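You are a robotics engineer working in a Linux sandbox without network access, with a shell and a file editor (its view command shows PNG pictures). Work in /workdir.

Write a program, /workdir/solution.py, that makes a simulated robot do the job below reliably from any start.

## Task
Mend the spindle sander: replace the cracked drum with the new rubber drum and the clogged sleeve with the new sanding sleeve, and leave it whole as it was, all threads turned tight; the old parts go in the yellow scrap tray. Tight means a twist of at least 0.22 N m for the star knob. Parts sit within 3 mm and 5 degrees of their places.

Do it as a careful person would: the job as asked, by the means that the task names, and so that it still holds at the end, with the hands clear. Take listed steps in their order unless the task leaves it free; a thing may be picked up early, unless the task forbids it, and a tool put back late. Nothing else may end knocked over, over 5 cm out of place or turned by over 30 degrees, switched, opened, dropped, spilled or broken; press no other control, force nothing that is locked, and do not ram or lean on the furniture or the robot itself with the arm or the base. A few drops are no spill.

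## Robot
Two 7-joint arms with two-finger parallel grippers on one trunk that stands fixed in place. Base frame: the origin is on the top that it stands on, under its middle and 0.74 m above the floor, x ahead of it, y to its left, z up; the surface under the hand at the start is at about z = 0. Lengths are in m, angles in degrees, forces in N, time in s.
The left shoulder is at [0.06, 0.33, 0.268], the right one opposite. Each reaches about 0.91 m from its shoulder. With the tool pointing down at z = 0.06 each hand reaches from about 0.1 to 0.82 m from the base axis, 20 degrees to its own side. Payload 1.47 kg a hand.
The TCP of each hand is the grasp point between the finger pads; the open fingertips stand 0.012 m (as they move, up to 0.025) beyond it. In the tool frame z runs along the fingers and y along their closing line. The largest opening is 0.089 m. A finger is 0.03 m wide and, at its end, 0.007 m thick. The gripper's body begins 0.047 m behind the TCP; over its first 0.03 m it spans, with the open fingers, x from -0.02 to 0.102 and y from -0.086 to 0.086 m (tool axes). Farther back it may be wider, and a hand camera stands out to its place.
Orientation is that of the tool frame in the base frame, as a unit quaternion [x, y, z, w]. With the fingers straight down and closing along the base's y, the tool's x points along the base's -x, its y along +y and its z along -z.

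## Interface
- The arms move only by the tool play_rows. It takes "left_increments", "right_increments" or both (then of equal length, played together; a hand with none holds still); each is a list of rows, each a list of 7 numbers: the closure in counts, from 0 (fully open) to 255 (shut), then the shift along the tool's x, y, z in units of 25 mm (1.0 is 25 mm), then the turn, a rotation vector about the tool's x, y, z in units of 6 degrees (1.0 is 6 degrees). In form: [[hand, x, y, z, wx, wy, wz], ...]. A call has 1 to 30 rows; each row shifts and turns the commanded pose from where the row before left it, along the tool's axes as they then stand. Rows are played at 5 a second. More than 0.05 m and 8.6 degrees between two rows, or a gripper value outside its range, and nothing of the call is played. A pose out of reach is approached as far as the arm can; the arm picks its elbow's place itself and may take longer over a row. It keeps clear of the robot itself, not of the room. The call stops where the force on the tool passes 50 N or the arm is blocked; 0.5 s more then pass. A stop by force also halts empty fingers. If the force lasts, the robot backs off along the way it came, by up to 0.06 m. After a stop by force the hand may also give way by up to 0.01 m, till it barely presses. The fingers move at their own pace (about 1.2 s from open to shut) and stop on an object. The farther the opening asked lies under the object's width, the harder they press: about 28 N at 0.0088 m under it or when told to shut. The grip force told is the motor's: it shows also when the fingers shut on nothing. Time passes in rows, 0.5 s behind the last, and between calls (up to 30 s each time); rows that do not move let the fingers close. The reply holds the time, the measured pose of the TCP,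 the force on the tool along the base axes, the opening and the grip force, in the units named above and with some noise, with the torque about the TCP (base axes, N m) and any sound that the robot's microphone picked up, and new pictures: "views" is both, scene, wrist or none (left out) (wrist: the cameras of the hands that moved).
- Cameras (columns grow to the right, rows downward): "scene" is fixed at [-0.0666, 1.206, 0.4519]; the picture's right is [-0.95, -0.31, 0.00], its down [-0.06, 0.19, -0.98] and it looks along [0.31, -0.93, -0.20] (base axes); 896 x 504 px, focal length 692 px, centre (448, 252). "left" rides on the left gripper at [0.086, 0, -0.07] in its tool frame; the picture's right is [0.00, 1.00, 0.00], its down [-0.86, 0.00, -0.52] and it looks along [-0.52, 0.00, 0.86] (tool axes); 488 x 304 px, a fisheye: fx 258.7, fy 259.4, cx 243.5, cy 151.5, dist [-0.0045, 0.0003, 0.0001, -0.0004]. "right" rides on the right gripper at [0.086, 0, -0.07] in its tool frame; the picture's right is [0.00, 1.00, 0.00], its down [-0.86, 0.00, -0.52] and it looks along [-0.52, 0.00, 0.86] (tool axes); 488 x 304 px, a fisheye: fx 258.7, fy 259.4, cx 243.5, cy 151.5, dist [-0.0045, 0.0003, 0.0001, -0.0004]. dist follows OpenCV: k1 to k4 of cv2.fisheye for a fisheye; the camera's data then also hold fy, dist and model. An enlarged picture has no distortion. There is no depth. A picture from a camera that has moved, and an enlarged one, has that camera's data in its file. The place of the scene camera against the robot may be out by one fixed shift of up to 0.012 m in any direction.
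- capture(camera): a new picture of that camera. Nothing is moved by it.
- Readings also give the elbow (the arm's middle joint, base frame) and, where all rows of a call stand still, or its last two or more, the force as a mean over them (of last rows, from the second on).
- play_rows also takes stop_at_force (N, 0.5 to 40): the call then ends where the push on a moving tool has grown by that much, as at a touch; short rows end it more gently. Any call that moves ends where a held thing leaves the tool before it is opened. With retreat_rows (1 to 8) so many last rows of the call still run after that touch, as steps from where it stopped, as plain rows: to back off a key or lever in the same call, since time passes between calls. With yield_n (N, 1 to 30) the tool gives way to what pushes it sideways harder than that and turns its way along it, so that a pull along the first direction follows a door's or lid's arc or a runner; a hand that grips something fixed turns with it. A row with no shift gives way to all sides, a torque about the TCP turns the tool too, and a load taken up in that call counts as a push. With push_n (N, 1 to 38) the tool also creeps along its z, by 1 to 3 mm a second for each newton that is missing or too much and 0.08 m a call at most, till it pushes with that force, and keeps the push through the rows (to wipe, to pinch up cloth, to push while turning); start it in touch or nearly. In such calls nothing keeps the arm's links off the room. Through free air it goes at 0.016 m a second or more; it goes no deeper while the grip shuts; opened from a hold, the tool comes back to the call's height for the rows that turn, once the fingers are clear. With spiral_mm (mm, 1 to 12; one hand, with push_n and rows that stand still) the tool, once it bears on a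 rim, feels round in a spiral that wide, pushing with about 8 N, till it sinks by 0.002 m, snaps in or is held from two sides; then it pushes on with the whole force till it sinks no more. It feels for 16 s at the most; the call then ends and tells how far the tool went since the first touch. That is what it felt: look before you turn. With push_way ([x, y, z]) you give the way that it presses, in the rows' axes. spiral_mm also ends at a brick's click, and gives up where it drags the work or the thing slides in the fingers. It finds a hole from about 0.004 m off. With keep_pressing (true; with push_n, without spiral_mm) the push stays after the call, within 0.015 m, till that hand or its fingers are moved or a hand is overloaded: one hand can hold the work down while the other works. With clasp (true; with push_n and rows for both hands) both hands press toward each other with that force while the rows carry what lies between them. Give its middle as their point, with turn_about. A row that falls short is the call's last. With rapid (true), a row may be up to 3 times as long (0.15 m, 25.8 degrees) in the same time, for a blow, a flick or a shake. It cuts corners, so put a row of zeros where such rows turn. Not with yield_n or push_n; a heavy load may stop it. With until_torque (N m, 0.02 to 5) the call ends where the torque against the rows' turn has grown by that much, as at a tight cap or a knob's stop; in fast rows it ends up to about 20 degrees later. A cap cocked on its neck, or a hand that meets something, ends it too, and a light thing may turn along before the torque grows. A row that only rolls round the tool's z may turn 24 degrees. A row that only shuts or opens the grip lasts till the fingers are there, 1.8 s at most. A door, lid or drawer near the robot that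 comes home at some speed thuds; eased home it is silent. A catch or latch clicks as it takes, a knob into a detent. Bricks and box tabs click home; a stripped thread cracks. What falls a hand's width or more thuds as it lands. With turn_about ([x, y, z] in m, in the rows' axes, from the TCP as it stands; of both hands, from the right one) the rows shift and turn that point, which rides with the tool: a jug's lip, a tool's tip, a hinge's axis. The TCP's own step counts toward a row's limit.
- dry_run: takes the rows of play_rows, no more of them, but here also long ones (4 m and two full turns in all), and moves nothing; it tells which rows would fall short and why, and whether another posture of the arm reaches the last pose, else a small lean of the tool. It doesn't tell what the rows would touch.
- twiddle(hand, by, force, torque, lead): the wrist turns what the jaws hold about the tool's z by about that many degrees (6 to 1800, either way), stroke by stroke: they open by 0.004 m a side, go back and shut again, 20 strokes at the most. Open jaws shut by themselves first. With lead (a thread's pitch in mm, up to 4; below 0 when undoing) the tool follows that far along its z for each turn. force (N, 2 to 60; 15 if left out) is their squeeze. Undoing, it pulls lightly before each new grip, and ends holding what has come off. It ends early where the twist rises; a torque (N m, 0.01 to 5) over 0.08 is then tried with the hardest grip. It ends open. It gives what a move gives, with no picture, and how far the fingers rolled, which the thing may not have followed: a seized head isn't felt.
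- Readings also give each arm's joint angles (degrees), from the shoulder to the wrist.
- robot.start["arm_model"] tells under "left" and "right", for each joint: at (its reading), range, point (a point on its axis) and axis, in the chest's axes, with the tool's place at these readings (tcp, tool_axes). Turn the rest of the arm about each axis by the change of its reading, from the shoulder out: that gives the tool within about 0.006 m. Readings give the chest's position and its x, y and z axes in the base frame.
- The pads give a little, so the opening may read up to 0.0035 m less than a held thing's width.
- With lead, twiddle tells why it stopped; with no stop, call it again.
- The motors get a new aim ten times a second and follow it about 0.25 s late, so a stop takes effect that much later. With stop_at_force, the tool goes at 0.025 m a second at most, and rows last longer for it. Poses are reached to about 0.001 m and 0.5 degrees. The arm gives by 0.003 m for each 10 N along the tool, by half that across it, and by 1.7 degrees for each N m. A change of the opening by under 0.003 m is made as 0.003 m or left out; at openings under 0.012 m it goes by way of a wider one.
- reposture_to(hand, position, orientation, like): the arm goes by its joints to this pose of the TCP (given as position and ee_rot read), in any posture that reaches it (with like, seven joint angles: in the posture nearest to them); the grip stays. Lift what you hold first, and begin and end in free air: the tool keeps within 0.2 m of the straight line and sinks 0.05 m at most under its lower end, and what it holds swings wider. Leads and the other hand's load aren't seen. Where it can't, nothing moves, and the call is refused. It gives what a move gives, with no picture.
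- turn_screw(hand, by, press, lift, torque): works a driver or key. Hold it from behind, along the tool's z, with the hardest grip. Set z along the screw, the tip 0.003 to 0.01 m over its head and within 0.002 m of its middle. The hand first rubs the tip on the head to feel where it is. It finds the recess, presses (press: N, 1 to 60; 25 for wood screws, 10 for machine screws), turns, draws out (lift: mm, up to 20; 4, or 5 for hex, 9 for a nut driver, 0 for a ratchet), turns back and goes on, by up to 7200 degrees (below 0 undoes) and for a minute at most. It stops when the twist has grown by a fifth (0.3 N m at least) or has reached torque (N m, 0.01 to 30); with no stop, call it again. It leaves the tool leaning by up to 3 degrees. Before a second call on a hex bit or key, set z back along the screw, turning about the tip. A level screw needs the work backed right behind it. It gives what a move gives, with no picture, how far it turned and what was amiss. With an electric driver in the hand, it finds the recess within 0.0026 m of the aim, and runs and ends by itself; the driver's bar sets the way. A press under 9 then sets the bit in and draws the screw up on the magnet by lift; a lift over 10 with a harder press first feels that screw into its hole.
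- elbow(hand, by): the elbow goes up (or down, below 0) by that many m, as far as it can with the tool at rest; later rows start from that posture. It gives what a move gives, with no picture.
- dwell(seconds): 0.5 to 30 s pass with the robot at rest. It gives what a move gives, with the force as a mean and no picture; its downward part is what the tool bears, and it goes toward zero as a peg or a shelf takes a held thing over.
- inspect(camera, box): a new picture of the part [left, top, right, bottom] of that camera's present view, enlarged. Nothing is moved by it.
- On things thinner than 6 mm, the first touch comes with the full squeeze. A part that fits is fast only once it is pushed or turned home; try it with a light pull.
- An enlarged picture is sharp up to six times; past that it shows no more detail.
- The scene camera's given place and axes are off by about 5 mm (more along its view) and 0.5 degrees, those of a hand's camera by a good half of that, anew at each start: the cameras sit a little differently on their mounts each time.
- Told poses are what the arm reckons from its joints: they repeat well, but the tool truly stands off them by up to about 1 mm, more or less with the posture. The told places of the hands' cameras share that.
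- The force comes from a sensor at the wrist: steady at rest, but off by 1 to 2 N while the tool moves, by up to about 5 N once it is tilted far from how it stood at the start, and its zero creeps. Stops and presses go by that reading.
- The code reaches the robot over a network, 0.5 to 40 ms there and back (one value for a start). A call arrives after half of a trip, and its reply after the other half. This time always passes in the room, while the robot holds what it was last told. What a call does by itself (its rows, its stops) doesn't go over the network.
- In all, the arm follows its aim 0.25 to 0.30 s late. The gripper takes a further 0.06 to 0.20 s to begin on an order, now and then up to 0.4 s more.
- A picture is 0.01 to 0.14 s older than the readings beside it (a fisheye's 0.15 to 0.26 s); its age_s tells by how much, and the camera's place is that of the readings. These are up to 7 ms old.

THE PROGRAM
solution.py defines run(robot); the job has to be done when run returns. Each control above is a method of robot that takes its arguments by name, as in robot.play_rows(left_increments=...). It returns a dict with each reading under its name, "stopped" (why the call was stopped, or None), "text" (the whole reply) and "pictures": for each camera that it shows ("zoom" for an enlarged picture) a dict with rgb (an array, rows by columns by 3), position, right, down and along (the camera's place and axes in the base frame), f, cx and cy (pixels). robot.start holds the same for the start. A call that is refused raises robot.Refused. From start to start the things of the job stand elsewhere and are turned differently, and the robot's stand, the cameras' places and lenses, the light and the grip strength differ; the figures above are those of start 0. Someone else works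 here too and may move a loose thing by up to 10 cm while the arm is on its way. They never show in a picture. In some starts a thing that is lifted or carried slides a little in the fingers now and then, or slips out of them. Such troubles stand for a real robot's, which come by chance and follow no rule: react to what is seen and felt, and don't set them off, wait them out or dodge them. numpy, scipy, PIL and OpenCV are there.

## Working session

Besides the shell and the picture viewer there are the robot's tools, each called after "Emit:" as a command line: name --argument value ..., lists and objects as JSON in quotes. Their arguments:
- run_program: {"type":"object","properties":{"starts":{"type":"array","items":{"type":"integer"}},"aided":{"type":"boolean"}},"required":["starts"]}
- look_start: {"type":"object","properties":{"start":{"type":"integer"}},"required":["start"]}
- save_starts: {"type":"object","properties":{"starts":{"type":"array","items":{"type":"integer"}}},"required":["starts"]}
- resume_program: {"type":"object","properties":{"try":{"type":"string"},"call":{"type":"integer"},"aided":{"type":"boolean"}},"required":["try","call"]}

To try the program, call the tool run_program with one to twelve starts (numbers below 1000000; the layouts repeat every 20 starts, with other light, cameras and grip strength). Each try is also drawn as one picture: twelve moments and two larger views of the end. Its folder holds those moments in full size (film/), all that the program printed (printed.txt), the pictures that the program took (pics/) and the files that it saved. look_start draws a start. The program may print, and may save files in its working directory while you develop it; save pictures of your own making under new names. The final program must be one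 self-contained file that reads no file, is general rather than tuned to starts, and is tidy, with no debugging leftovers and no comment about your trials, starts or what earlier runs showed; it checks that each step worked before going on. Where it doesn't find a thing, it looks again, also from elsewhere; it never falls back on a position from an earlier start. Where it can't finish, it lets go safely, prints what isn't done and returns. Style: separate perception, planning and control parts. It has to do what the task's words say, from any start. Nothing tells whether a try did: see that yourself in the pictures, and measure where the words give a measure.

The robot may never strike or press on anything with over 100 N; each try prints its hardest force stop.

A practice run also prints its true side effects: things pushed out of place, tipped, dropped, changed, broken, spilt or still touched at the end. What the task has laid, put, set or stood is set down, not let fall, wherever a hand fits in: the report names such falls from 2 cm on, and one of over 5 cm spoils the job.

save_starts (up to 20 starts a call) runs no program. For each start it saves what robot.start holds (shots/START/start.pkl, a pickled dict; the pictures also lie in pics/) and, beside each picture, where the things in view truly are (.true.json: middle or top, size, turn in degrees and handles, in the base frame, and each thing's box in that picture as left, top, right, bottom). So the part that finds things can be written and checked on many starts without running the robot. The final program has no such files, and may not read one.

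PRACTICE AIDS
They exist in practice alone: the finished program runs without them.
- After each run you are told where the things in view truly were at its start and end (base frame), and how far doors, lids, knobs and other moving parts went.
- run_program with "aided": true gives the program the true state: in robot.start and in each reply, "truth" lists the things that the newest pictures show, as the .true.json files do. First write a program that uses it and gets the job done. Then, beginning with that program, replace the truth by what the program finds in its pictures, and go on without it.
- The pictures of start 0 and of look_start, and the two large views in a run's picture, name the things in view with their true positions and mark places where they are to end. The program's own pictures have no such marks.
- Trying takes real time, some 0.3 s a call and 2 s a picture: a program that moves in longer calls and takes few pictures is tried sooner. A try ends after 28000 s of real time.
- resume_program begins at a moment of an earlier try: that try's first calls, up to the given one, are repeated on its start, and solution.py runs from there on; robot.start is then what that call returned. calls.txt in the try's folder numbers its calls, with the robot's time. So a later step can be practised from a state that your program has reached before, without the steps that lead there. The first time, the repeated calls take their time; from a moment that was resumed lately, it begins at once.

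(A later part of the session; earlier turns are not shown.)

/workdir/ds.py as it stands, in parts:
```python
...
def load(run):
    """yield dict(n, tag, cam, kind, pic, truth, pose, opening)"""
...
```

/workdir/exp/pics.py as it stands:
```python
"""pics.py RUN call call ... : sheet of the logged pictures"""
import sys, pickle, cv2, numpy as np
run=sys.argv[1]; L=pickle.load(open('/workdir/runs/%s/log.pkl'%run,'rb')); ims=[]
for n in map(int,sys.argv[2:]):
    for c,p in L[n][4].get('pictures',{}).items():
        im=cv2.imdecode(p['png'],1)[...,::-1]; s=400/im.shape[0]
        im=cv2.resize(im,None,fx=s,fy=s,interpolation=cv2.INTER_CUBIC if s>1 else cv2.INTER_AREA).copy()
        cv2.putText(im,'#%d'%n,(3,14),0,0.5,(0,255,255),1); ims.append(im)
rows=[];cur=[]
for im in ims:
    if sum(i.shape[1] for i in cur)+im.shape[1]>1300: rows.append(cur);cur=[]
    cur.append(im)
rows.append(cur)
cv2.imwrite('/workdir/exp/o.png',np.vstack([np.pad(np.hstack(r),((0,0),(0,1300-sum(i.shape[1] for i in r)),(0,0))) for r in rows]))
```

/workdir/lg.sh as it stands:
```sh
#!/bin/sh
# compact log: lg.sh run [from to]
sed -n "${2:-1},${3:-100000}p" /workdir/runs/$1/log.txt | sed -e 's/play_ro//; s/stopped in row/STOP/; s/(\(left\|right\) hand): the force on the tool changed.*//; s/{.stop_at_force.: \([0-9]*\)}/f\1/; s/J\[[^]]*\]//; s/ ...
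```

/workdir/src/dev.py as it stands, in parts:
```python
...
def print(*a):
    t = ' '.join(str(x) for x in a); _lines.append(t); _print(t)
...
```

View /workdir/exp/o.png

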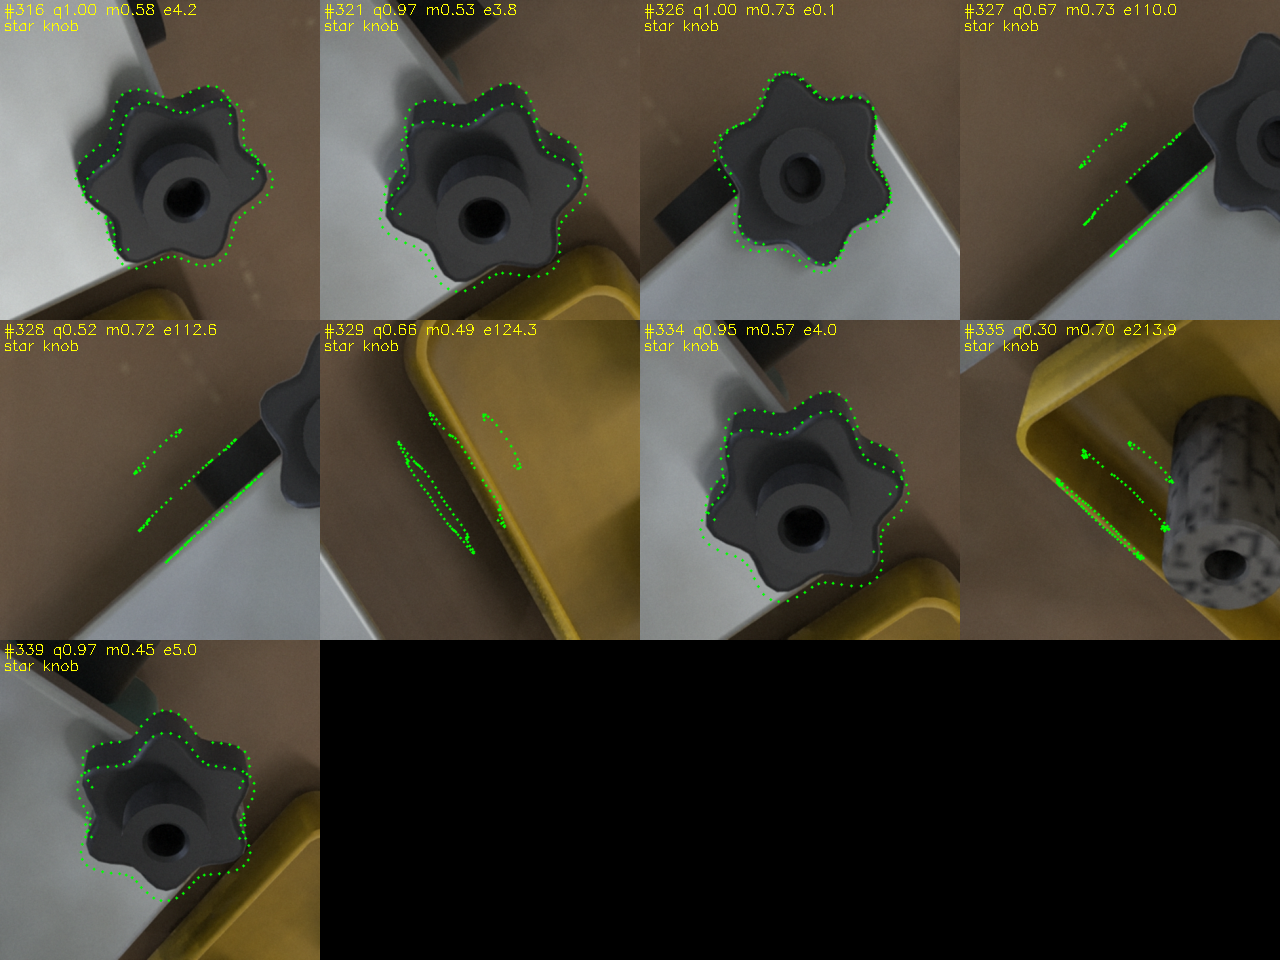

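```bash
cd /workdir && n=$(grep -n "INJECTED" runs/022_start83/log.txt | cut -d: -f1); ./lg.sh 022_start83 $((n-3)) $((n+80)) | grep -v "inspect\|capture" | cut -c1-150; echo ...; n=$(grep -n "no hand can" runs/022_start83/log.txt | cut -d: -f1); ./lg.sh 022_start83 $((n-8)) $((n+75)) | grep -v "inspect\|capture"| cut -c1-150
```

```text
 #152 r t215 p[0.2395,0.0096,0.2373] yaw-90 F[-0.1,0.6,-0.7] M[-0.08,0.0,0.03] o0.0512 g0 {'heard': 'thud'}
 T star knob [0.23,0.005,0.116] yaw 22.0 tilt 50 in tool [ -5.2 -9.9 121.2]
 #153 r t216 p[0.2395,0.0096,0.2372] yaw-90 F[0.0,0.6,-0.6] M[-0.08,0.0,0.03] o0.0292 g0 
Trying again: INJECTED drop of star knob
 #154 r f15 t218 p[0.2393,0.0101,0.248] yaw-90 F[0.1,0.5,-0.5] M[-0.08,0.04,0.02] o0.0292 g0 
Backing out: the star knob has left the fingers
 #155 r t219 p[0.2394,0.01,0.248] yaw-90 F[0.3,0.4,-0.7] M[-0.08,0.06,0.02] o0.0452 g0 
 #156 r f15 t221 p[0.2395,0.0098,0.2979] yaw-90 F[0.5,0.4,-0.3] M[-0.07,0.07,0.01] o0.0452 g0 
 #157 r t223 p[0.2398,0.0099,0.2978] yaw-90 F[0.1,0.0,-0.6] M[0.0,0.02,0.01] o0.0887 g0 
 #159 r t225 p[0.2389,0.0099,0.3198] yaw-118 F[0.2,0.5,-0.7] M[-0.08,0.04,0.02] o0.0887 g0 
 #162 r t237 p[0.2389,0.0098,0.3199] yaw-118 F[-0.1,0.4,-0.6] M[-0.07,-0.01,0.02] o0.0887 g0 
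 #164 r t241 p[0.2396,0.0105,0.3198] yaw143 F[0.0,0.3,-0.7] M[-0.04,0.01,0.02] o0.0887 g0 
 #171 r t250 p[0.2391,0.01,0.3804] yaw142 F[0.0,0.4,-0.8] M[-0.07,0.01,0.01] o0.0887 g0 
 #172 r repostu t253 p[0.2658,-0.5899,0.4204] yaw128 F[0.3,0.4,-0.5] M[-0.07,0.05,0.02] o0.0887 g0 
 #173 r t255 p[0.2638,-0.5902,0.4197] yaw128 F[0.2,0.6,-0.3] M[-0.1,0.04,0.02] o0.0887 g0 
 #174 l repostu t258 p[0.3695,0.0999,0.4296] yaw180 F[0.4,0.1,0.0] M[-0.03,0.05,0.0] o0.0887 g0 
 #175 l t259 p[0.3707,0.1004,0.4298] yaw-180 F[0.4,0.2,0.1] M[-0.04,0.05,0.0] o0.0887 g0 
 #176 l t260 p[0.3706,0.1004,0.4298] yaw-180 F[0.2,0.2,0.0] M[-0.05,0.03,0.0] o0.0887 g0 
 #178 l t263 p[0.3174,0.0239,0.15] yaw130 F[0.5,0.4,0.1] M[-0.06,0.07,0.01] o0.0887 g0 
 #183 l t275 p[0.3164,0.0237,0.3807] yaw130 F[0.4,0.3,-0.1] M[-0.05,0.05,0.0] o0.0887 g0 
 #184 l repostu t278 p[0.2645,0.59,0.4198] yaw-128 F[0.3,0.0,-0.2] M[-0.01,0.04,0.01] o0.0887 g0 
 #185 l t279 p[0.2651,0.5902,0.42] yaw-128 F[0.5,0.1,-0.2] M[-0.02,0.07,0.01] o0.0887 g0 
 #186 r repostu t281 p[0.3696,-0.0996,0.4301] yaw180 F[0.3,0.1,-0.4] M[-0.01,0.05,0.02] o0.0887 g0 
 #187 r t283 p[0.37,-0.0999,0.4301] yaw180 F[0.2,0.3,-0.6] M[-0.04,0.04,0.01] o0.0887 g0 
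 #188 r t283 p[0.37,-0.0998,0.4301] yaw180 F[0.1,0.1,-0.4] M[-0.01,0.02,0.01] o0.0887 g0 
 #190 r t289 p[0.239,0.0081,0.3195] yaw-18 F[0.0,0.3,-0.5] M[-0.04,0.01,0.02] o0.0887 g0 
 #193 r t306 p[0.239,0.0081,0.3194] yaw-18 F[0.4,0.3,-0.5] M[-0.03,0.07,0.01] o0.0887 g0 
 #194 r t308 p[0.239,0.0106,0.3802] yaw-18 F[0.4,0.4,-0.4] M[-0.06,0.06,0.02] o0.0887 g0 
 #196 r t313 p[0.3709,-0.0997,0.4308] yaw-180 F[0.3,0.6,-0.6] M[-0.08,0.05,0.02] o0.0887 g0 
 #201 r t322 p[0.3708,-0.0997,0.4308] yaw-180 F[0.2,0.4,-0.5] M[-0.06,0.05,0.02] o0.0887 g0 
 #203 r t324 p[0.3854,-0.1844,0.3329] yaw-156 F[0.2,0.3,-0.6] M[-0.05,0.05,0.03] o0.0887 g0 
 #207 r t336 p[0.3854,-0.1844,0.333] yaw-156 F[0.3,0.4,-0.5] M[-0.07,0.05,0.03] o0.0887 g0 
 #208 r t338 p[0.3847,-0.1847,0.3796] yaw-156 F[0.3,0.1,-0.9] M[-0.02,0.06,0.01] o0.0887 g0 
 #210 r t341 p[0.2997,-0.1197,0.4307] yaw-60 F[0.5,0.4,-0.8] M[-0.07,0.08,0.01] o0.0887 g0 
 #215 r t355 p[0.2997,-0.1198,0.4306] yaw-60 F[0.4,0.5,-0.7] M[-0.08,0.06,0.02] o0.0887 g0 
 #217 r t358 p[0.228,-0.0892,0.1535] yaw-125 F[0.4,0.5,-0.5] M[-0.06,0.05,0.0] o0.0887 g0 
 #220 r t370 p[0.228,-0.0891,0.1536] yaw-125 F[0.3,0.4,-0.5] M[-0.05,0.04,0.0] o0.0887 g0 
 #221 r t372 p[0.2295,-0.0882,0.38] yaw-125 F[0.3,0.6,-0.5] M[-0.09,0.04,0.01] o0.0887 g0 
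 #223 r t375 p[0.3797,-0.3596,0.4311] yaw180 F[0.4,0.5,-0.6] M[-0.08,0.05,0.01] o0.0887 g0 
 #227 r t385 p[0.3796,-0.3595,0.4311] yaw180 F[0.3,0.1,-0.5] M[-0.01,0.04,0.02] o0.0887 g0 
 #229 r t389 p[0.281,-0.45,0.4298] yaw-100 F[0.1,0.2,-0.7] M[-0.03,0.01,0.01] o0.0887 g0 
 #232 r t395 p[0.281,-0.45,0.4299] yaw-100 F[0.2,0.2,-0.5] M[-0.02,0.02,0.0] o0.0887 g0 
 #233 dry {'right hand would fall short': 'row 3 (row 3: the arm is stretched; short by 0.013 m and 3.0 degrees; another posture of the arm reaches th
 #234 r t396 p[0.281,-0.45,0.4299] yaw-100 F[0.0,0.0,-0.8] M[0.02,0.0,0.01] o0.0887 g0 
 #235 dry {'right hand would fall short': 'row 4 (row 4: the arm is stretched; short by 0.013 m and 6.0 degrees; another posture of the arm reaches th
 #236 r t397 p[0.281,-0.45,0.4299] yaw-100 F[0.2,0.1,-0.6] M[-0.01,0.02,0.01] o0.0887 g0 
 #237 dry {'right hand would fall short': 'row 3 (row 3: the arm is stretched; short by 0.012 m and 0.0 degrees; another posture of the arm reaches th
Done: take off the star knob
 #238 r t398 p[0.281,-0.4499,0.4298] yaw-100 F[0.1,0.1,-0.6] M[0.0,0.01,0.0] o0.0660 g0 
 #240 r t404 p[0.2144,0.0785,0.2605] yaw-111 F[0.2,0.0,-0.1] M[0.0,0.02,0.02] o0.0660 g0 
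 #242 r t406 p[0.2155,0.0791,0.2233] yaw-110 F[0.1,0.1,-0.1] M[-0.02,0.01,0.01] o0.0660 g0 
...
 #394 l t648 p[0.3704,0.1005,0.4296] yaw-180 F[0.2,0.2,0.0] M[-0.05,0.01,0.01] o0.0597 g0 
 #395 l t649 p[0.3704,0.1005,0.4296] yaw-180 F[0.2,0.1,0.0] M[-0.04,0.02,0.01] o0.0597 g0 
 #396 dry {'left hand would fall short': 'row 2,3,4,5,6,7,8 (row 2: the arm is stretched; short by 0.036 m and 1.0 degrees; no clear posture reaches t
 #397 dry {'left hand would fall short': 'row 2,3,4,5,6,7,8 (row 2: the arm is stretched; short by 0.023 m and 0.0 degrees; no clear posture reaches t
 #398 dry {'left hand would fall short': 'row 3,4,5,6,7,8,9 (row 3: the arm is stretched; short by 0.042 m and 9.0 degrees; no clear posture reaches t
 #399 dry {'left hand would fall short': 'row 3,4,5,6,7,8,9 (row 3: the arm is stretched; short by 0.016 m and 4.0 degrees; no clear posture reaches t
 #400 dry {'left hand would fall short': 'row 3,4,5,6,7,8 (row 3: the arm is stretched; short by 0.191 m and 45.0 degrees; no clear posture reaches th
 #401 dry {'left hand would fall short': 'row 4,5,6,7,8,9 (row 4: the arm is stretched; short by 0.179 m and 44.0 degrees; no clear posture reaches th
Trying again: no hand can get at the star knob
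 #402 l t650 p[0.3705,0.101,0.4296] yaw-180 F[0.4,0.2,-0.2] M[-0.05,0.05,0.01] o0.0757 g0 
 #403 l f15 t651 p[0.3703,0.1011,0.4307] yaw-180 F[0.3,0.2,0.1] M[-0.05,0.03,0.01] o0.0757 g0 
 #404 l t652 p[0.3703,0.101,0.4306] yaw-180 F[0.3,0.1,0.0] M[-0.03,0.02,0.01] o0.0887 g0 
 #406 l t655 p[0.2393,0.0098,0.3207] yaw119 F[0.6,0.0,0.0] M[-0.02,0.08,0.01] o0.0887 g0 
 #414 l t665 p[0.2393,0.0098,0.3208] yaw119 F[0.5,0.2,0.1] M[-0.04,0.06,0.01] o0.0887 g0 
 #416 l t667 p[0.2078,-0.0065,0.2498] yaw114 F[0.7,0.4,0.1] M[-0.07,0.09,0.01] o0.0887 g0 
 #423 l t677 p[0.2086,-0.0072,0.3792] yaw113 F[0.4,0.1,-0.2] M[-0.03,0.05,0.01] o0.0887 g0 
 #424 l repostu t680 p[0.264,0.5903,0.4198] yaw-128 F[0.3,0.4,0.1] M[-0.05,0.02,0.0] o0.0887 g0 
 #425 l t681 p[0.2661,0.5894,0.4198] yaw-128 F[0.4,0.2,-0.1] M[-0.05,0.04,0.0] o0.0887 g0 
 #426 r repostu t684 p[0.3703,-0.0996,0.4298] yaw180 F[0.6,0.0,-0.1] M[0.01,0.08,0.01] o0.0609 g0 
 #427 r t685 p[0.37,-0.1002,0.4301] yaw180 F[0.5,-0.3,0.1] M[0.05,0.07,0.01] o0.0609 g0 
 #428 r t686 p[0.3701,-0.1002,0.43] yaw180 F[0.6,-0.2,0.3] M[0.03,0.1,0.01] o0.0609 g0 
 #430 r t689 p[0.2074,-0.0087,0.2031] yaw127 F[0.7,-0.3,-0.1] M[0.04,0.1,0.0] o0.0609 g0 
 #432 r t691 p[0.2084,-0.007,0.1649] yaw126 F[0.6,-0.4,0.5] M[0.04,0.1,0.01] o0.0609 g0 
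 #434 r t692 p[0.2084,-0.007,0.165] yaw126 F[0.7,-0.4,0.5] M[0.05,0.11,0.01] o0.0609 g0 
 #435 r f4 t695 p[0.2086,-0.0065,0.1332] yaw126 F[0.9,0.0,0.3] M[0.0,0.12,0.0] o0.0609 g0 
 #436 r t696 p[0.2086,-0.0065,0.1332] yaw126 F[0.7,0.0,0.4] M[-0.01,0.09,0.0] o0.0393 g25 
 #437 r f15 t698 p[0.2086,-0.0069,0.1423] yaw126 F[0.7,-0.2,-0.4] M[0.03,0.1,-0.01] o0.0393 g26 
 T star knob [0.208,-0.006,0.122] yaw 6.0 tilt 0 in tool [-1.1 -0.1 20.3]
 #439 r t704 p[0.2143,0.061,0.2389] yaw-31 F[0.6,-0.3,-0.2] M[0.04,0.09,0.0] o0.0393 g25 
 T star knob [0.214,0.061,0.219] yaw -151.0 tilt 1 in tool [ 0.2 -0.1 19.9]
 #440 r t707 p[0.2159,0.0795,0.2385] yaw24 F[0.4,-0.1,-0.1] M[0.02,0.06,0.01] o0.0393 g26 
 T star knob [0.216,0.08,0.219] yaw -96.0 tilt 1 in tool [-0.4 0.4 19.5]
 #442 r t709 p[0.2153,0.0785,0.2266] yaw24 F[0.4,-0.1,0.0] M[0.01,0.07,0.0] o0.0393 g26 
 T star knob [0.215,0.079,0.207] yaw -96.0 tilt 1 in tool [ 0. 0.6 19.6]
 #443 r f4 t710 p[0.2154,0.0787,0.2222] yaw24 F[0.4,-0.2,-0.1] M[0.03,0.06,0.01] o0.0393 g26 
 T star knob [0.215,0.079,0.202] yaw -96.0 tilt 1 in tool [ 0.2 0.5 20.2]
 #444 r f4 t711 p[0.2148,0.0796,0.2164] yaw24 F[0.4,0.4,0.9] M[0.0,0.11,0.01] o0.0393 g25 STOP 5 
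 T star knob [0.215,0.08,0.196] yaw -96.0 tilt 0 in tool [-0.4 0.2 20.4]
 #445 r f15 t718 p[0.216,0.0801,0.216] yaw-149 F[-3.5,6.1,-0.6] M[-0.19,0.03,0.02] o0.0393 g25 
 T new sanding sleeve [0.216,0.08,0.134] yaw -135.0 tilt 0 in tool [-0.3 -0.2 82. ]
 #446 r f15 t722 p[0.2158,0.0791,0.2156] yaw115 F[1.0,6.9,-2.9] M[-0.03,0.07,0.05] o0.0393 g25 
 #447 r f4 t723 p[0.2158,0.0791,0.2156] yaw115 F[0.3,5.4,-1.3] M[-0.12,0.06,0.05] o0.0393 g26 STOP 3 
 #448 r t724 p[0.2158,0.0792,0.2155] yaw115 F[0.4,-0.3,0.2] M[0.05,0.06,0.01] o0.0568 g0 
 #449 r t727 p[0.2163,0.0771,0.2755] yaw115 F[0.8,0.0,0.1] M[0.01,0.11,0.01] o0.0568 g0 
 #451 r t728 p[0.2165,0.0769,0.2754] yaw115 F[0.8,0.1,0.0] M[-0.02,0.1,0.0] o0.0609 g0 
 #453 r t732 p[0.2162,0.0795,0.2865] yaw-126 F[1.0,0.0,-0.2] M[-0.01,0.14,0.0] o0.0609 g0 
 #455 r t734 p[0.2161,0.08,0.2481] yaw-125 F[0.5,-0.3,0.3] M[0.04,0.07,0.02] o0.0609 g0 
 #457 r t736 p[0.2158,0.0801,0.2489] yaw-125 F[0.8,-0.2,0.1] M[0.04,0.12,0.01] o0.0609 g0 
 #458 r f4 t738 p[0.2158,0.0805,0.2161] yaw-125 F[0.8,-0.2,0.3] M[0.03,0.12,0.01] o0.0609 g0 
 #459 r t739 p[0.2158,0.0805,0.2161] yaw-125 F[0.6,0.0,0.3] M[0.0,0.1,0.01] o0.0508 g0 
 #460 r t741 p[0.2157,0.0806,0.2161] yaw-5 F[0.6,-0.1,0.2] M[0.02,0.09,-0.01] o0.0508 g0 
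 #461 r t742 p[0.216,0.0797,0.2158] yaw-5 F[0.7,0.0,0.3] M[0.0,0.1,-0.01] o0.0508 g0 
 #462 r t743 p[0.216,0.0799,0.216] yaw-5 F[0.9,0.9,0.7] M[-0.03,0.12,-0.01] o0.0393 g26 
 #463 r {'until_torque': 0.1} t747 p[0.2154,0.0801,0.2151] yaw114 F[1.0,4.7,0.4] M[-0.04,0.12,0.03] o0.0393 g26 
 T star knob [0.215,0.08,0.195] yaw 114.0 tilt 0 in tool [-0.1 0.4 20.1]
 #464 r t749 p[0.2154,0.0801,0.2152] yaw114 F[0.8,0.1,0.2] M[-0.02,0.11,0.01] o0.0512 g0 
 #465 r t751 p[0.2158,0.0792,0.2161] yaw-6 F[0.7,0.0,0.1] M[0.0,0.1,-0.01] o0.0512 g0 
 #466 r t752 p[0.216,0.0792,0.2149] yaw-6 F[0.8,-0.1,0.2] M[0.03,0.12,0.0] o0.0512 g0 
 #467 r t754 p[0.216,0.0796,0.215] yaw-6 F[1.1,2.4,0.3] M[0.05,0.12,0.01] o0.0393 g26 
 #468 r {'until_torque': 0.1} t757 p[0.2154,0.0802,0.2141] yaw114 F[0.5,5.0,0.1] M[-0.24,0.1,0.03] o0.0393 g25 
 T star knob [0.215,0.08,0.194] yaw -126.0 tilt 0 in tool [ 0. 0.4 20.1]
 #469 r t758 p[0.2154,0.0802,0.2141] yaw114 F[0.7,-0.2,0.1] M[0.02,0.1,0.0] o0.0508 g0 
 #470 r t761 p[0.2159,0.0794,0.2153] yaw-6 F[0.8,-0.1,0.1] M[0.02,0.11,0.0] o0.0508 g0 
 #471 r t762 p[0.2149,0.0793,0.2141] yaw-6 F[1.0,0.0,0.2] M[0.01,0.15,0.0] o0.0508 g0 
 #472 r t764 p[0.2149,0.0798,0.2143] yaw-6 F[1.3,2.2,0.3] M[0.07,0.13,0.01] o0.0393 g25 
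```

```bash
cd /workdir && python3 - <<'E'
import pickle
L=pickle.load(open('runs/022_start83/log.pkl','rb'))
for t in L[161][4]['truth']: print(t)
print([t for t in L[160][4]['truth'] if 'sander' in t['name']])
E
for r in 80 88 81; do grep -A3 "thud" runs/022_start$r/log.txt | grep "  T " | cut -c1-120; done
```

```text
{'name': 'new rubber drum', 'centre': [0.374, 0.276, 0.03], 'size': [0.038, 0.038, 0.06], 'yaw': 75.0, 'tilt': 0, 'foot_top_z': [0.0, 0.06]}
{'name': 'new sanding sleeve', 'centre': [0.191, 0.287, 0.03], 'size': [0.044, 0.044, 0.059], 'yaw': -52.0, 'tilt': 0, 'foot_top_z': [0.0, 0.059]}
{'name': 'clamp washer', 'centre': [0.215, 0.08, 0.17], 'size': [0.044, 0.042, 0.012], 'yaw': -90.0, 'tilt': 0, 'foot_top_z': [0.164, 0.176]}
{'name': 'star knob', 'centre': [0.23, 0.005, 0.116], 'size': [0.042, 0.039, 0.026], 'yaw': 21.0, 'tilt': 50, 'foot_top_z': [0.086, 0.146]}
{'name': 'clogged sleeve', 'centre': [0.215, 0.08, 0.134], 'size': [0.044, 0.044, 0.059], 'yaw': -90.0, 'tilt': 0, 'foot_top_z': [0.104, 0.163]}
{'name': 'yellow scrap tray', 'top': [0.22, -0.175, 0.004], 'size': [0.166, 0.136], 'yaw': -90.0}
{'name': 'spindle sander', 'centre': [0.22, 0.08, 0.093], 'size': [0.23, 0.19, 0.185], 'yaw': -90.0, 'tilt': 0, 'foot_top_z': [0.0, 0.185]}
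{'name': 'yellow scrap tray', 'centre': [0.22, -0.175, 0.018], 'size': [0.18, 0.15, 0.035], 'yaw': -90.0, 'tilt': 0, 'foot_top_z': [0.0, 0.035]}
{'name': 'leaflet', 'centre': [0.461, -0.233, 0.133], 'size': [0.42, 0.193, 0.265], 'yaw': -99.0, 'tilt': 0, 'foot_top_z': [0.0, 0.265]}
[{'name': 'spindle sander', 'centre': [0.22, 0.08, 0.093], 'size': [0.23, 0.19, 0.185], 'yaw': -90.0, 'tilt': 0, 'foot_top_z': [0.0, 0.185]}]
        T clogged sleeve [0.308, -0.213, 0.034] yaw -137.0 tilt 0  in tool [-0.3 14.9 85.9]
        T new rubber drum [0.228, 0.208, 0.033] yaw -63.0 tilt 0  in tool [-25.6 -15.5 228. ]
        T clogged sleeve [0.267, -0.27, 0.025] yaw -73.0 tilt 90  in tool [-46.6 -25.4 248.3]
        T new sanding sleeve [0.216, 0.248, 0.021] yaw -166.0 tilt 90  in tool [-22.5 -51.  256. ]
        T new sanding sleeve [0.343, 0.16, 0.03] yaw -132.0 tilt 0  in tool [-23.6 -25.9 230.9]
```

```bash
cd /workdir && n=$(grep -n "held thing left" runs/022_start88/log.txt | tail -1 | cut -d: -f1); ./lg.sh 022_start88 $((n-3)) $((n+75)) | grep -v "inspect\|capture" | cut -c1-150; python3 exp/pics.py 022_start69 $(grep -A40 INJECTED runs/022_start69/log.txt | grep capture | head -4 | sed 's/ *#\([0-9]*\).*/\1/')
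```

```text
 T new sanding sleeve [0.21,0.236,0.039] yaw -150.0 tilt 0 in tool [ 6.7 0.2 27. ]
 #314 l t439 p[0.2476,0.1507,0.2622] yaw138 F[-0.2,-0.5,-0.1] M[0.07,-0.02,-0.03] o0.0389 g0 STOP 11 (left hand): the held thing left the tool; the co
 T new sanding sleeve [0.216,0.248,0.021] yaw -166.0 tilt 90 in tool [-22.5 -51. 256. ]
Trying again: the left hand was stopped on its way (STOP 11 (left hand): the held thing left the tool; the commanded pose is now the measured one)
 #315 l f15 t440 p[0.2477,0.1509,0.2723] yaw138 F[0.0,0.1,-0.2] M[-0.01,0.01,-0.01] o0.0389 g0 
Backing out: the new sanding sleeve has left the fingers
 #316 l t441 p[0.2477,0.1501,0.2724] yaw138 F[0.1,-0.2,0.1] M[0.02,0.02,-0.01] o0.0548 g0 
 #317 l f15 t444 p[0.2473,0.1511,0.3217] yaw138 F[0.0,-0.1,0.2] M[0.0,0.0,-0.02] o0.0548 g0 
 #318 l t445 p[0.2473,0.1511,0.3217] yaw138 F[-0.1,-0.3,0.2] M[0.03,0.0,-0.03] o0.0888 g0 
 #320 l t447 p[0.2479,0.1511,0.2204] yaw136 F[-0.2,-0.2,0.4] M[0.02,-0.04,0.0] o0.0888 g0 
 #326 l t451 p[0.2479,0.1511,0.2204] yaw136 F[-0.1,-0.1,0.5] M[0.0,-0.02,0.0] o0.0888 g0 
 #328 l t453 p[0.2148,0.2474,0.1498] yaw152 F[0.0,-0.2,0.1] M[0.03,0.0,0.0] o0.0888 g0 
 #333 l t457 p[0.2148,0.2473,0.1497] yaw152 F[-0.1,-0.2,0.3] M[0.02,-0.02,0.0] o0.0656 g0 
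 #335 l t461 p[0.2157,0.2473,0.1206] yaw104 F[-0.2,-0.1,0.2] M[-0.01,-0.04,-0.04] o0.0656 g0 
 #337 l t462 p[0.216,0.2474,0.0825] yaw104 F[-0.2,-0.2,0.4] M[-0.01,-0.04,-0.03] o0.0656 g0 
 #339 l t464 p[0.2161,0.2474,0.0825] yaw104 F[-0.3,-0.2,0.3] M[0.0,-0.04,-0.04] o0.0656 g0 
 #340 l f4 t467 p[0.2162,0.2467,0.0324] yaw104 F[-0.2,-0.2,0.5] M[-0.02,-0.04,-0.04] o0.0656 g0 
 #341 l t468 p[0.2159,0.2467,0.0325] yaw104 F[-0.3,-0.1,0.6] M[-0.03,-0.04,-0.04] o0.0421 g11 
 #342 l f15 t470 p[0.2152,0.2468,0.0428] yaw104 F[-0.2,-0.1,0.2] M[-0.02,-0.02,-0.04] o0.0421 g12 
 T new sanding sleeve [0.215,0.248,0.032] yaw -166.0 tilt 90 in tool [ 4.4 -0.1 10. ]
 #343 dry {'left hand would fall short': 'row 5,6,7,8 (row 5: the arm would meet the other arm; short by 0.07 m and 24.0 degrees; no clear posture rea
 #344 dry {'left hand would fall short': 'row 5 (row 5: the arm would meet the other arm; short by 0.008 m and 2.0 degrees; another posture of the arm
 #346 l t477 p[0.2532,-0.1511,0.1563] yaw173 F[-0.1,-0.5,0.0] M[0.03,0.02,0.05] o0.0421 g11 
 T new sanding sleeve [0.265,-0.153,0.155] yaw -142.0 tilt 175 in tool [ 4.9 0.4 11. ]
 #347 l t478 p[0.2533,-0.1509,0.1569] yaw173 F[0.0,-0.1,0.2] M[0.0,0.04,0.01] o0.0421 g11 
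 T new sanding sleeve [0.265,-0.153,0.156] yaw -142.0 tilt 175 in tool [ 5.3 0.6 10.7]
 #349 l t480 p[0.2518,-0.1511,0.1555] yaw173 F[-0.3,-0.1,-0.1] M[-0.01,0.0,0.0] o0.0421 g11 
 T new sanding sleeve [0.264,-0.153,0.155] yaw -142.0 tilt 180 in tool [ 4.9 0.4 11.4]
 #350 l f4 t481 p[0.2519,-0.1505,0.1357] yaw173 F[0.0,-0.2,0.0] M[-0.02,0.03,0.02] o0.0421 g11 
 T new sanding sleeve [0.264,-0.152,0.135] yaw -142.0 tilt 180 in tool [ 4.6 -0. 11.3]
 #351 l f3 t483 p[0.2523,-0.1506,0.1298] yaw173 F[0.0,0.1,0.3] M[-0.02,0.01,-0.01] o0.0421 g11 STOP 5 
 T new sanding sleeve [0.264,-0.153,0.13] yaw -142.0 tilt 180 in tool [ 5.3 0.9 10.7]
 #352 l t484 p[0.2523,-0.1507,0.1298] yaw173 F[0.0,0.0,0.3] M[-0.02,0.04,0.0] o0.0605 g0 
 #353 l t486 p[0.2519,-0.151,0.1899] yaw173 F[0.1,-0.2,0.2] M[-0.01,0.05,0.02] o0.0605 g0 
 #355 l t487 p[0.2518,-0.1511,0.1897] yaw173 F[-0.3,-0.1,0.1] M[-0.01,0.0,0.01] o0.0656 g0 
 #357 l t492 p[0.2643,-0.152,0.2366] yaw113 F[-0.2,-0.3,-0.1] M[0.03,-0.03,-0.01] o0.0656 g0 
 #359 l t494 p[0.2643,-0.1524,0.1973] yaw113 F[-0.2,-0.2,0.2] M[0.01,-0.02,-0.01] o0.0656 g0 
 #361 l t495 p[0.2641,-0.1524,0.1985] yaw113 F[-0.2,-0.3,0.2] M[0.02,-0.03,-0.02] o0.0656 g0 
 #362 l f4 t498 p[0.2645,-0.1524,0.1556] yaw113 F[-0.3,-0.2,0.1] M[0.01,-0.05,-0.02] o0.0656 g0 
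 #363 l t500 p[0.2644,-0.1521,0.1568] yaw113 F[-0.2,-0.3,0.4] M[0.04,-0.03,-0.01] o0.0421 g10 
 #364 l f15 t501 p[0.2642,-0.152,0.1661] yaw113 F[-0.2,-0.1,0.0] M[0.0,-0.02,-0.01] o0.0421 g11 
 T new sanding sleeve [0.264,-0.153,0.139] yaw -142.0 tilt 180 in tool [ 0.7 0.6 27.1]
 #366 l t503 p[0.265,-0.0704,0.2618] yaw117 F[0.1,-0.2,0.0] M[0.02,0.01,-0.01] o0.0421 g11 
 T new sanding sleeve [0.265,-0.071,0.235] yaw -138.0 tilt 180 in tool [ 0.6 0.4 26.8]
 #368 l t505 p[0.2656,-0.0693,0.2504] yaw117 F[-0.3,-0.1,0.0] M[0.01,-0.04,-0.01] o0.0421 g11 
 T new sanding sleeve [0.265,-0.07,0.223] yaw -138.0 tilt 180 in tool [ 0.2 0.8 27.4]
 #369 l f8 t510 p[0.2655,-0.0693,0.1665] yaw117 F[-0.5,0.0,0.1] M[0.03,-0.04,-0.02] o0.0421 g11 
 T new rubber drum [0.265,-0.07,0.134] yaw -155.0 tilt 0 in tool [ 0.3 0.7 32.5]
 T new sanding sleeve [0.265,-0.07,0.139] yaw -138.0 tilt 179 in tool [ 0.3 0.7 27.5]
 #370 l f4 t511 p[0.2658,-0.0695,0.1608] yaw117 F[-0.3,-0.1,0.7] M[0.04,0.01,-0.01] o0.0421 g11 STOP 5 
 T new sanding sleeve [0.265,-0.07,0.134] yaw -138.0 tilt 179 in tool [-0. 0.9 26.8]
 #371 l t513 p[0.2657,-0.0695,0.1608] yaw117 F[0.0,-0.4,0.1] M[0.05,0.01,-0.01] o0.0605 g0 
 T new sanding sleeve [0.265,-0.07,0.134] yaw -138.0 tilt 180 in tool [ 0. 0.8 26.8]
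 #372 l t515 p[0.2652,-0.0695,0.221] yaw117 F[-0.2,-0.2,0.1] M[0.01,-0.02,-0.02] o0.0605 g0 
Done: fit the new sanding sleeve
 #374 l t517 p[0.266,-0.0696,0.3799] yaw117 F[-0.1,-0.5,0.2] M[0.06,-0.02,-0.01] o0.0605 g0 
 #375 l repostu t520 p[0.2645,0.5903,0.4195] yaw-128 F[-0.2,-0.3,0.2] M[0.03,-0.02,-0.02] o0.0605 g0 
 #376 l t521 p[0.2652,0.59,0.4201] yaw-128 F[-0.2,-0.3,0.3] M[0.04,-0.02,-0.01] o0.0605 g0 
 #377 r repostu t523 p[0.37,-0.0996,0.43] yaw-180 F[-0.6,1.3,0.0] M[-0.18,-0.07,-0.01] o0.0551 g0 
 #378 r t524 p[0.3701,-0.0999,0.43] yaw180 F[-0.4,1.2,0.0] M[-0.17,-0.05,-0.01] o0.0551 g0 
 #379 r t525 p[0.37,-0.0999,0.4299] yaw-180 F[-0.5,1.1,0.3] M[-0.15,-0.07,-0.02] o0.0659 g0 
 #381 r t529 p[0.2053,0.0181,0.1896] yaw-113 F[-0.6,1.3,0.3] M[-0.18,-0.06,-0.01] o0.0659 g0 
```

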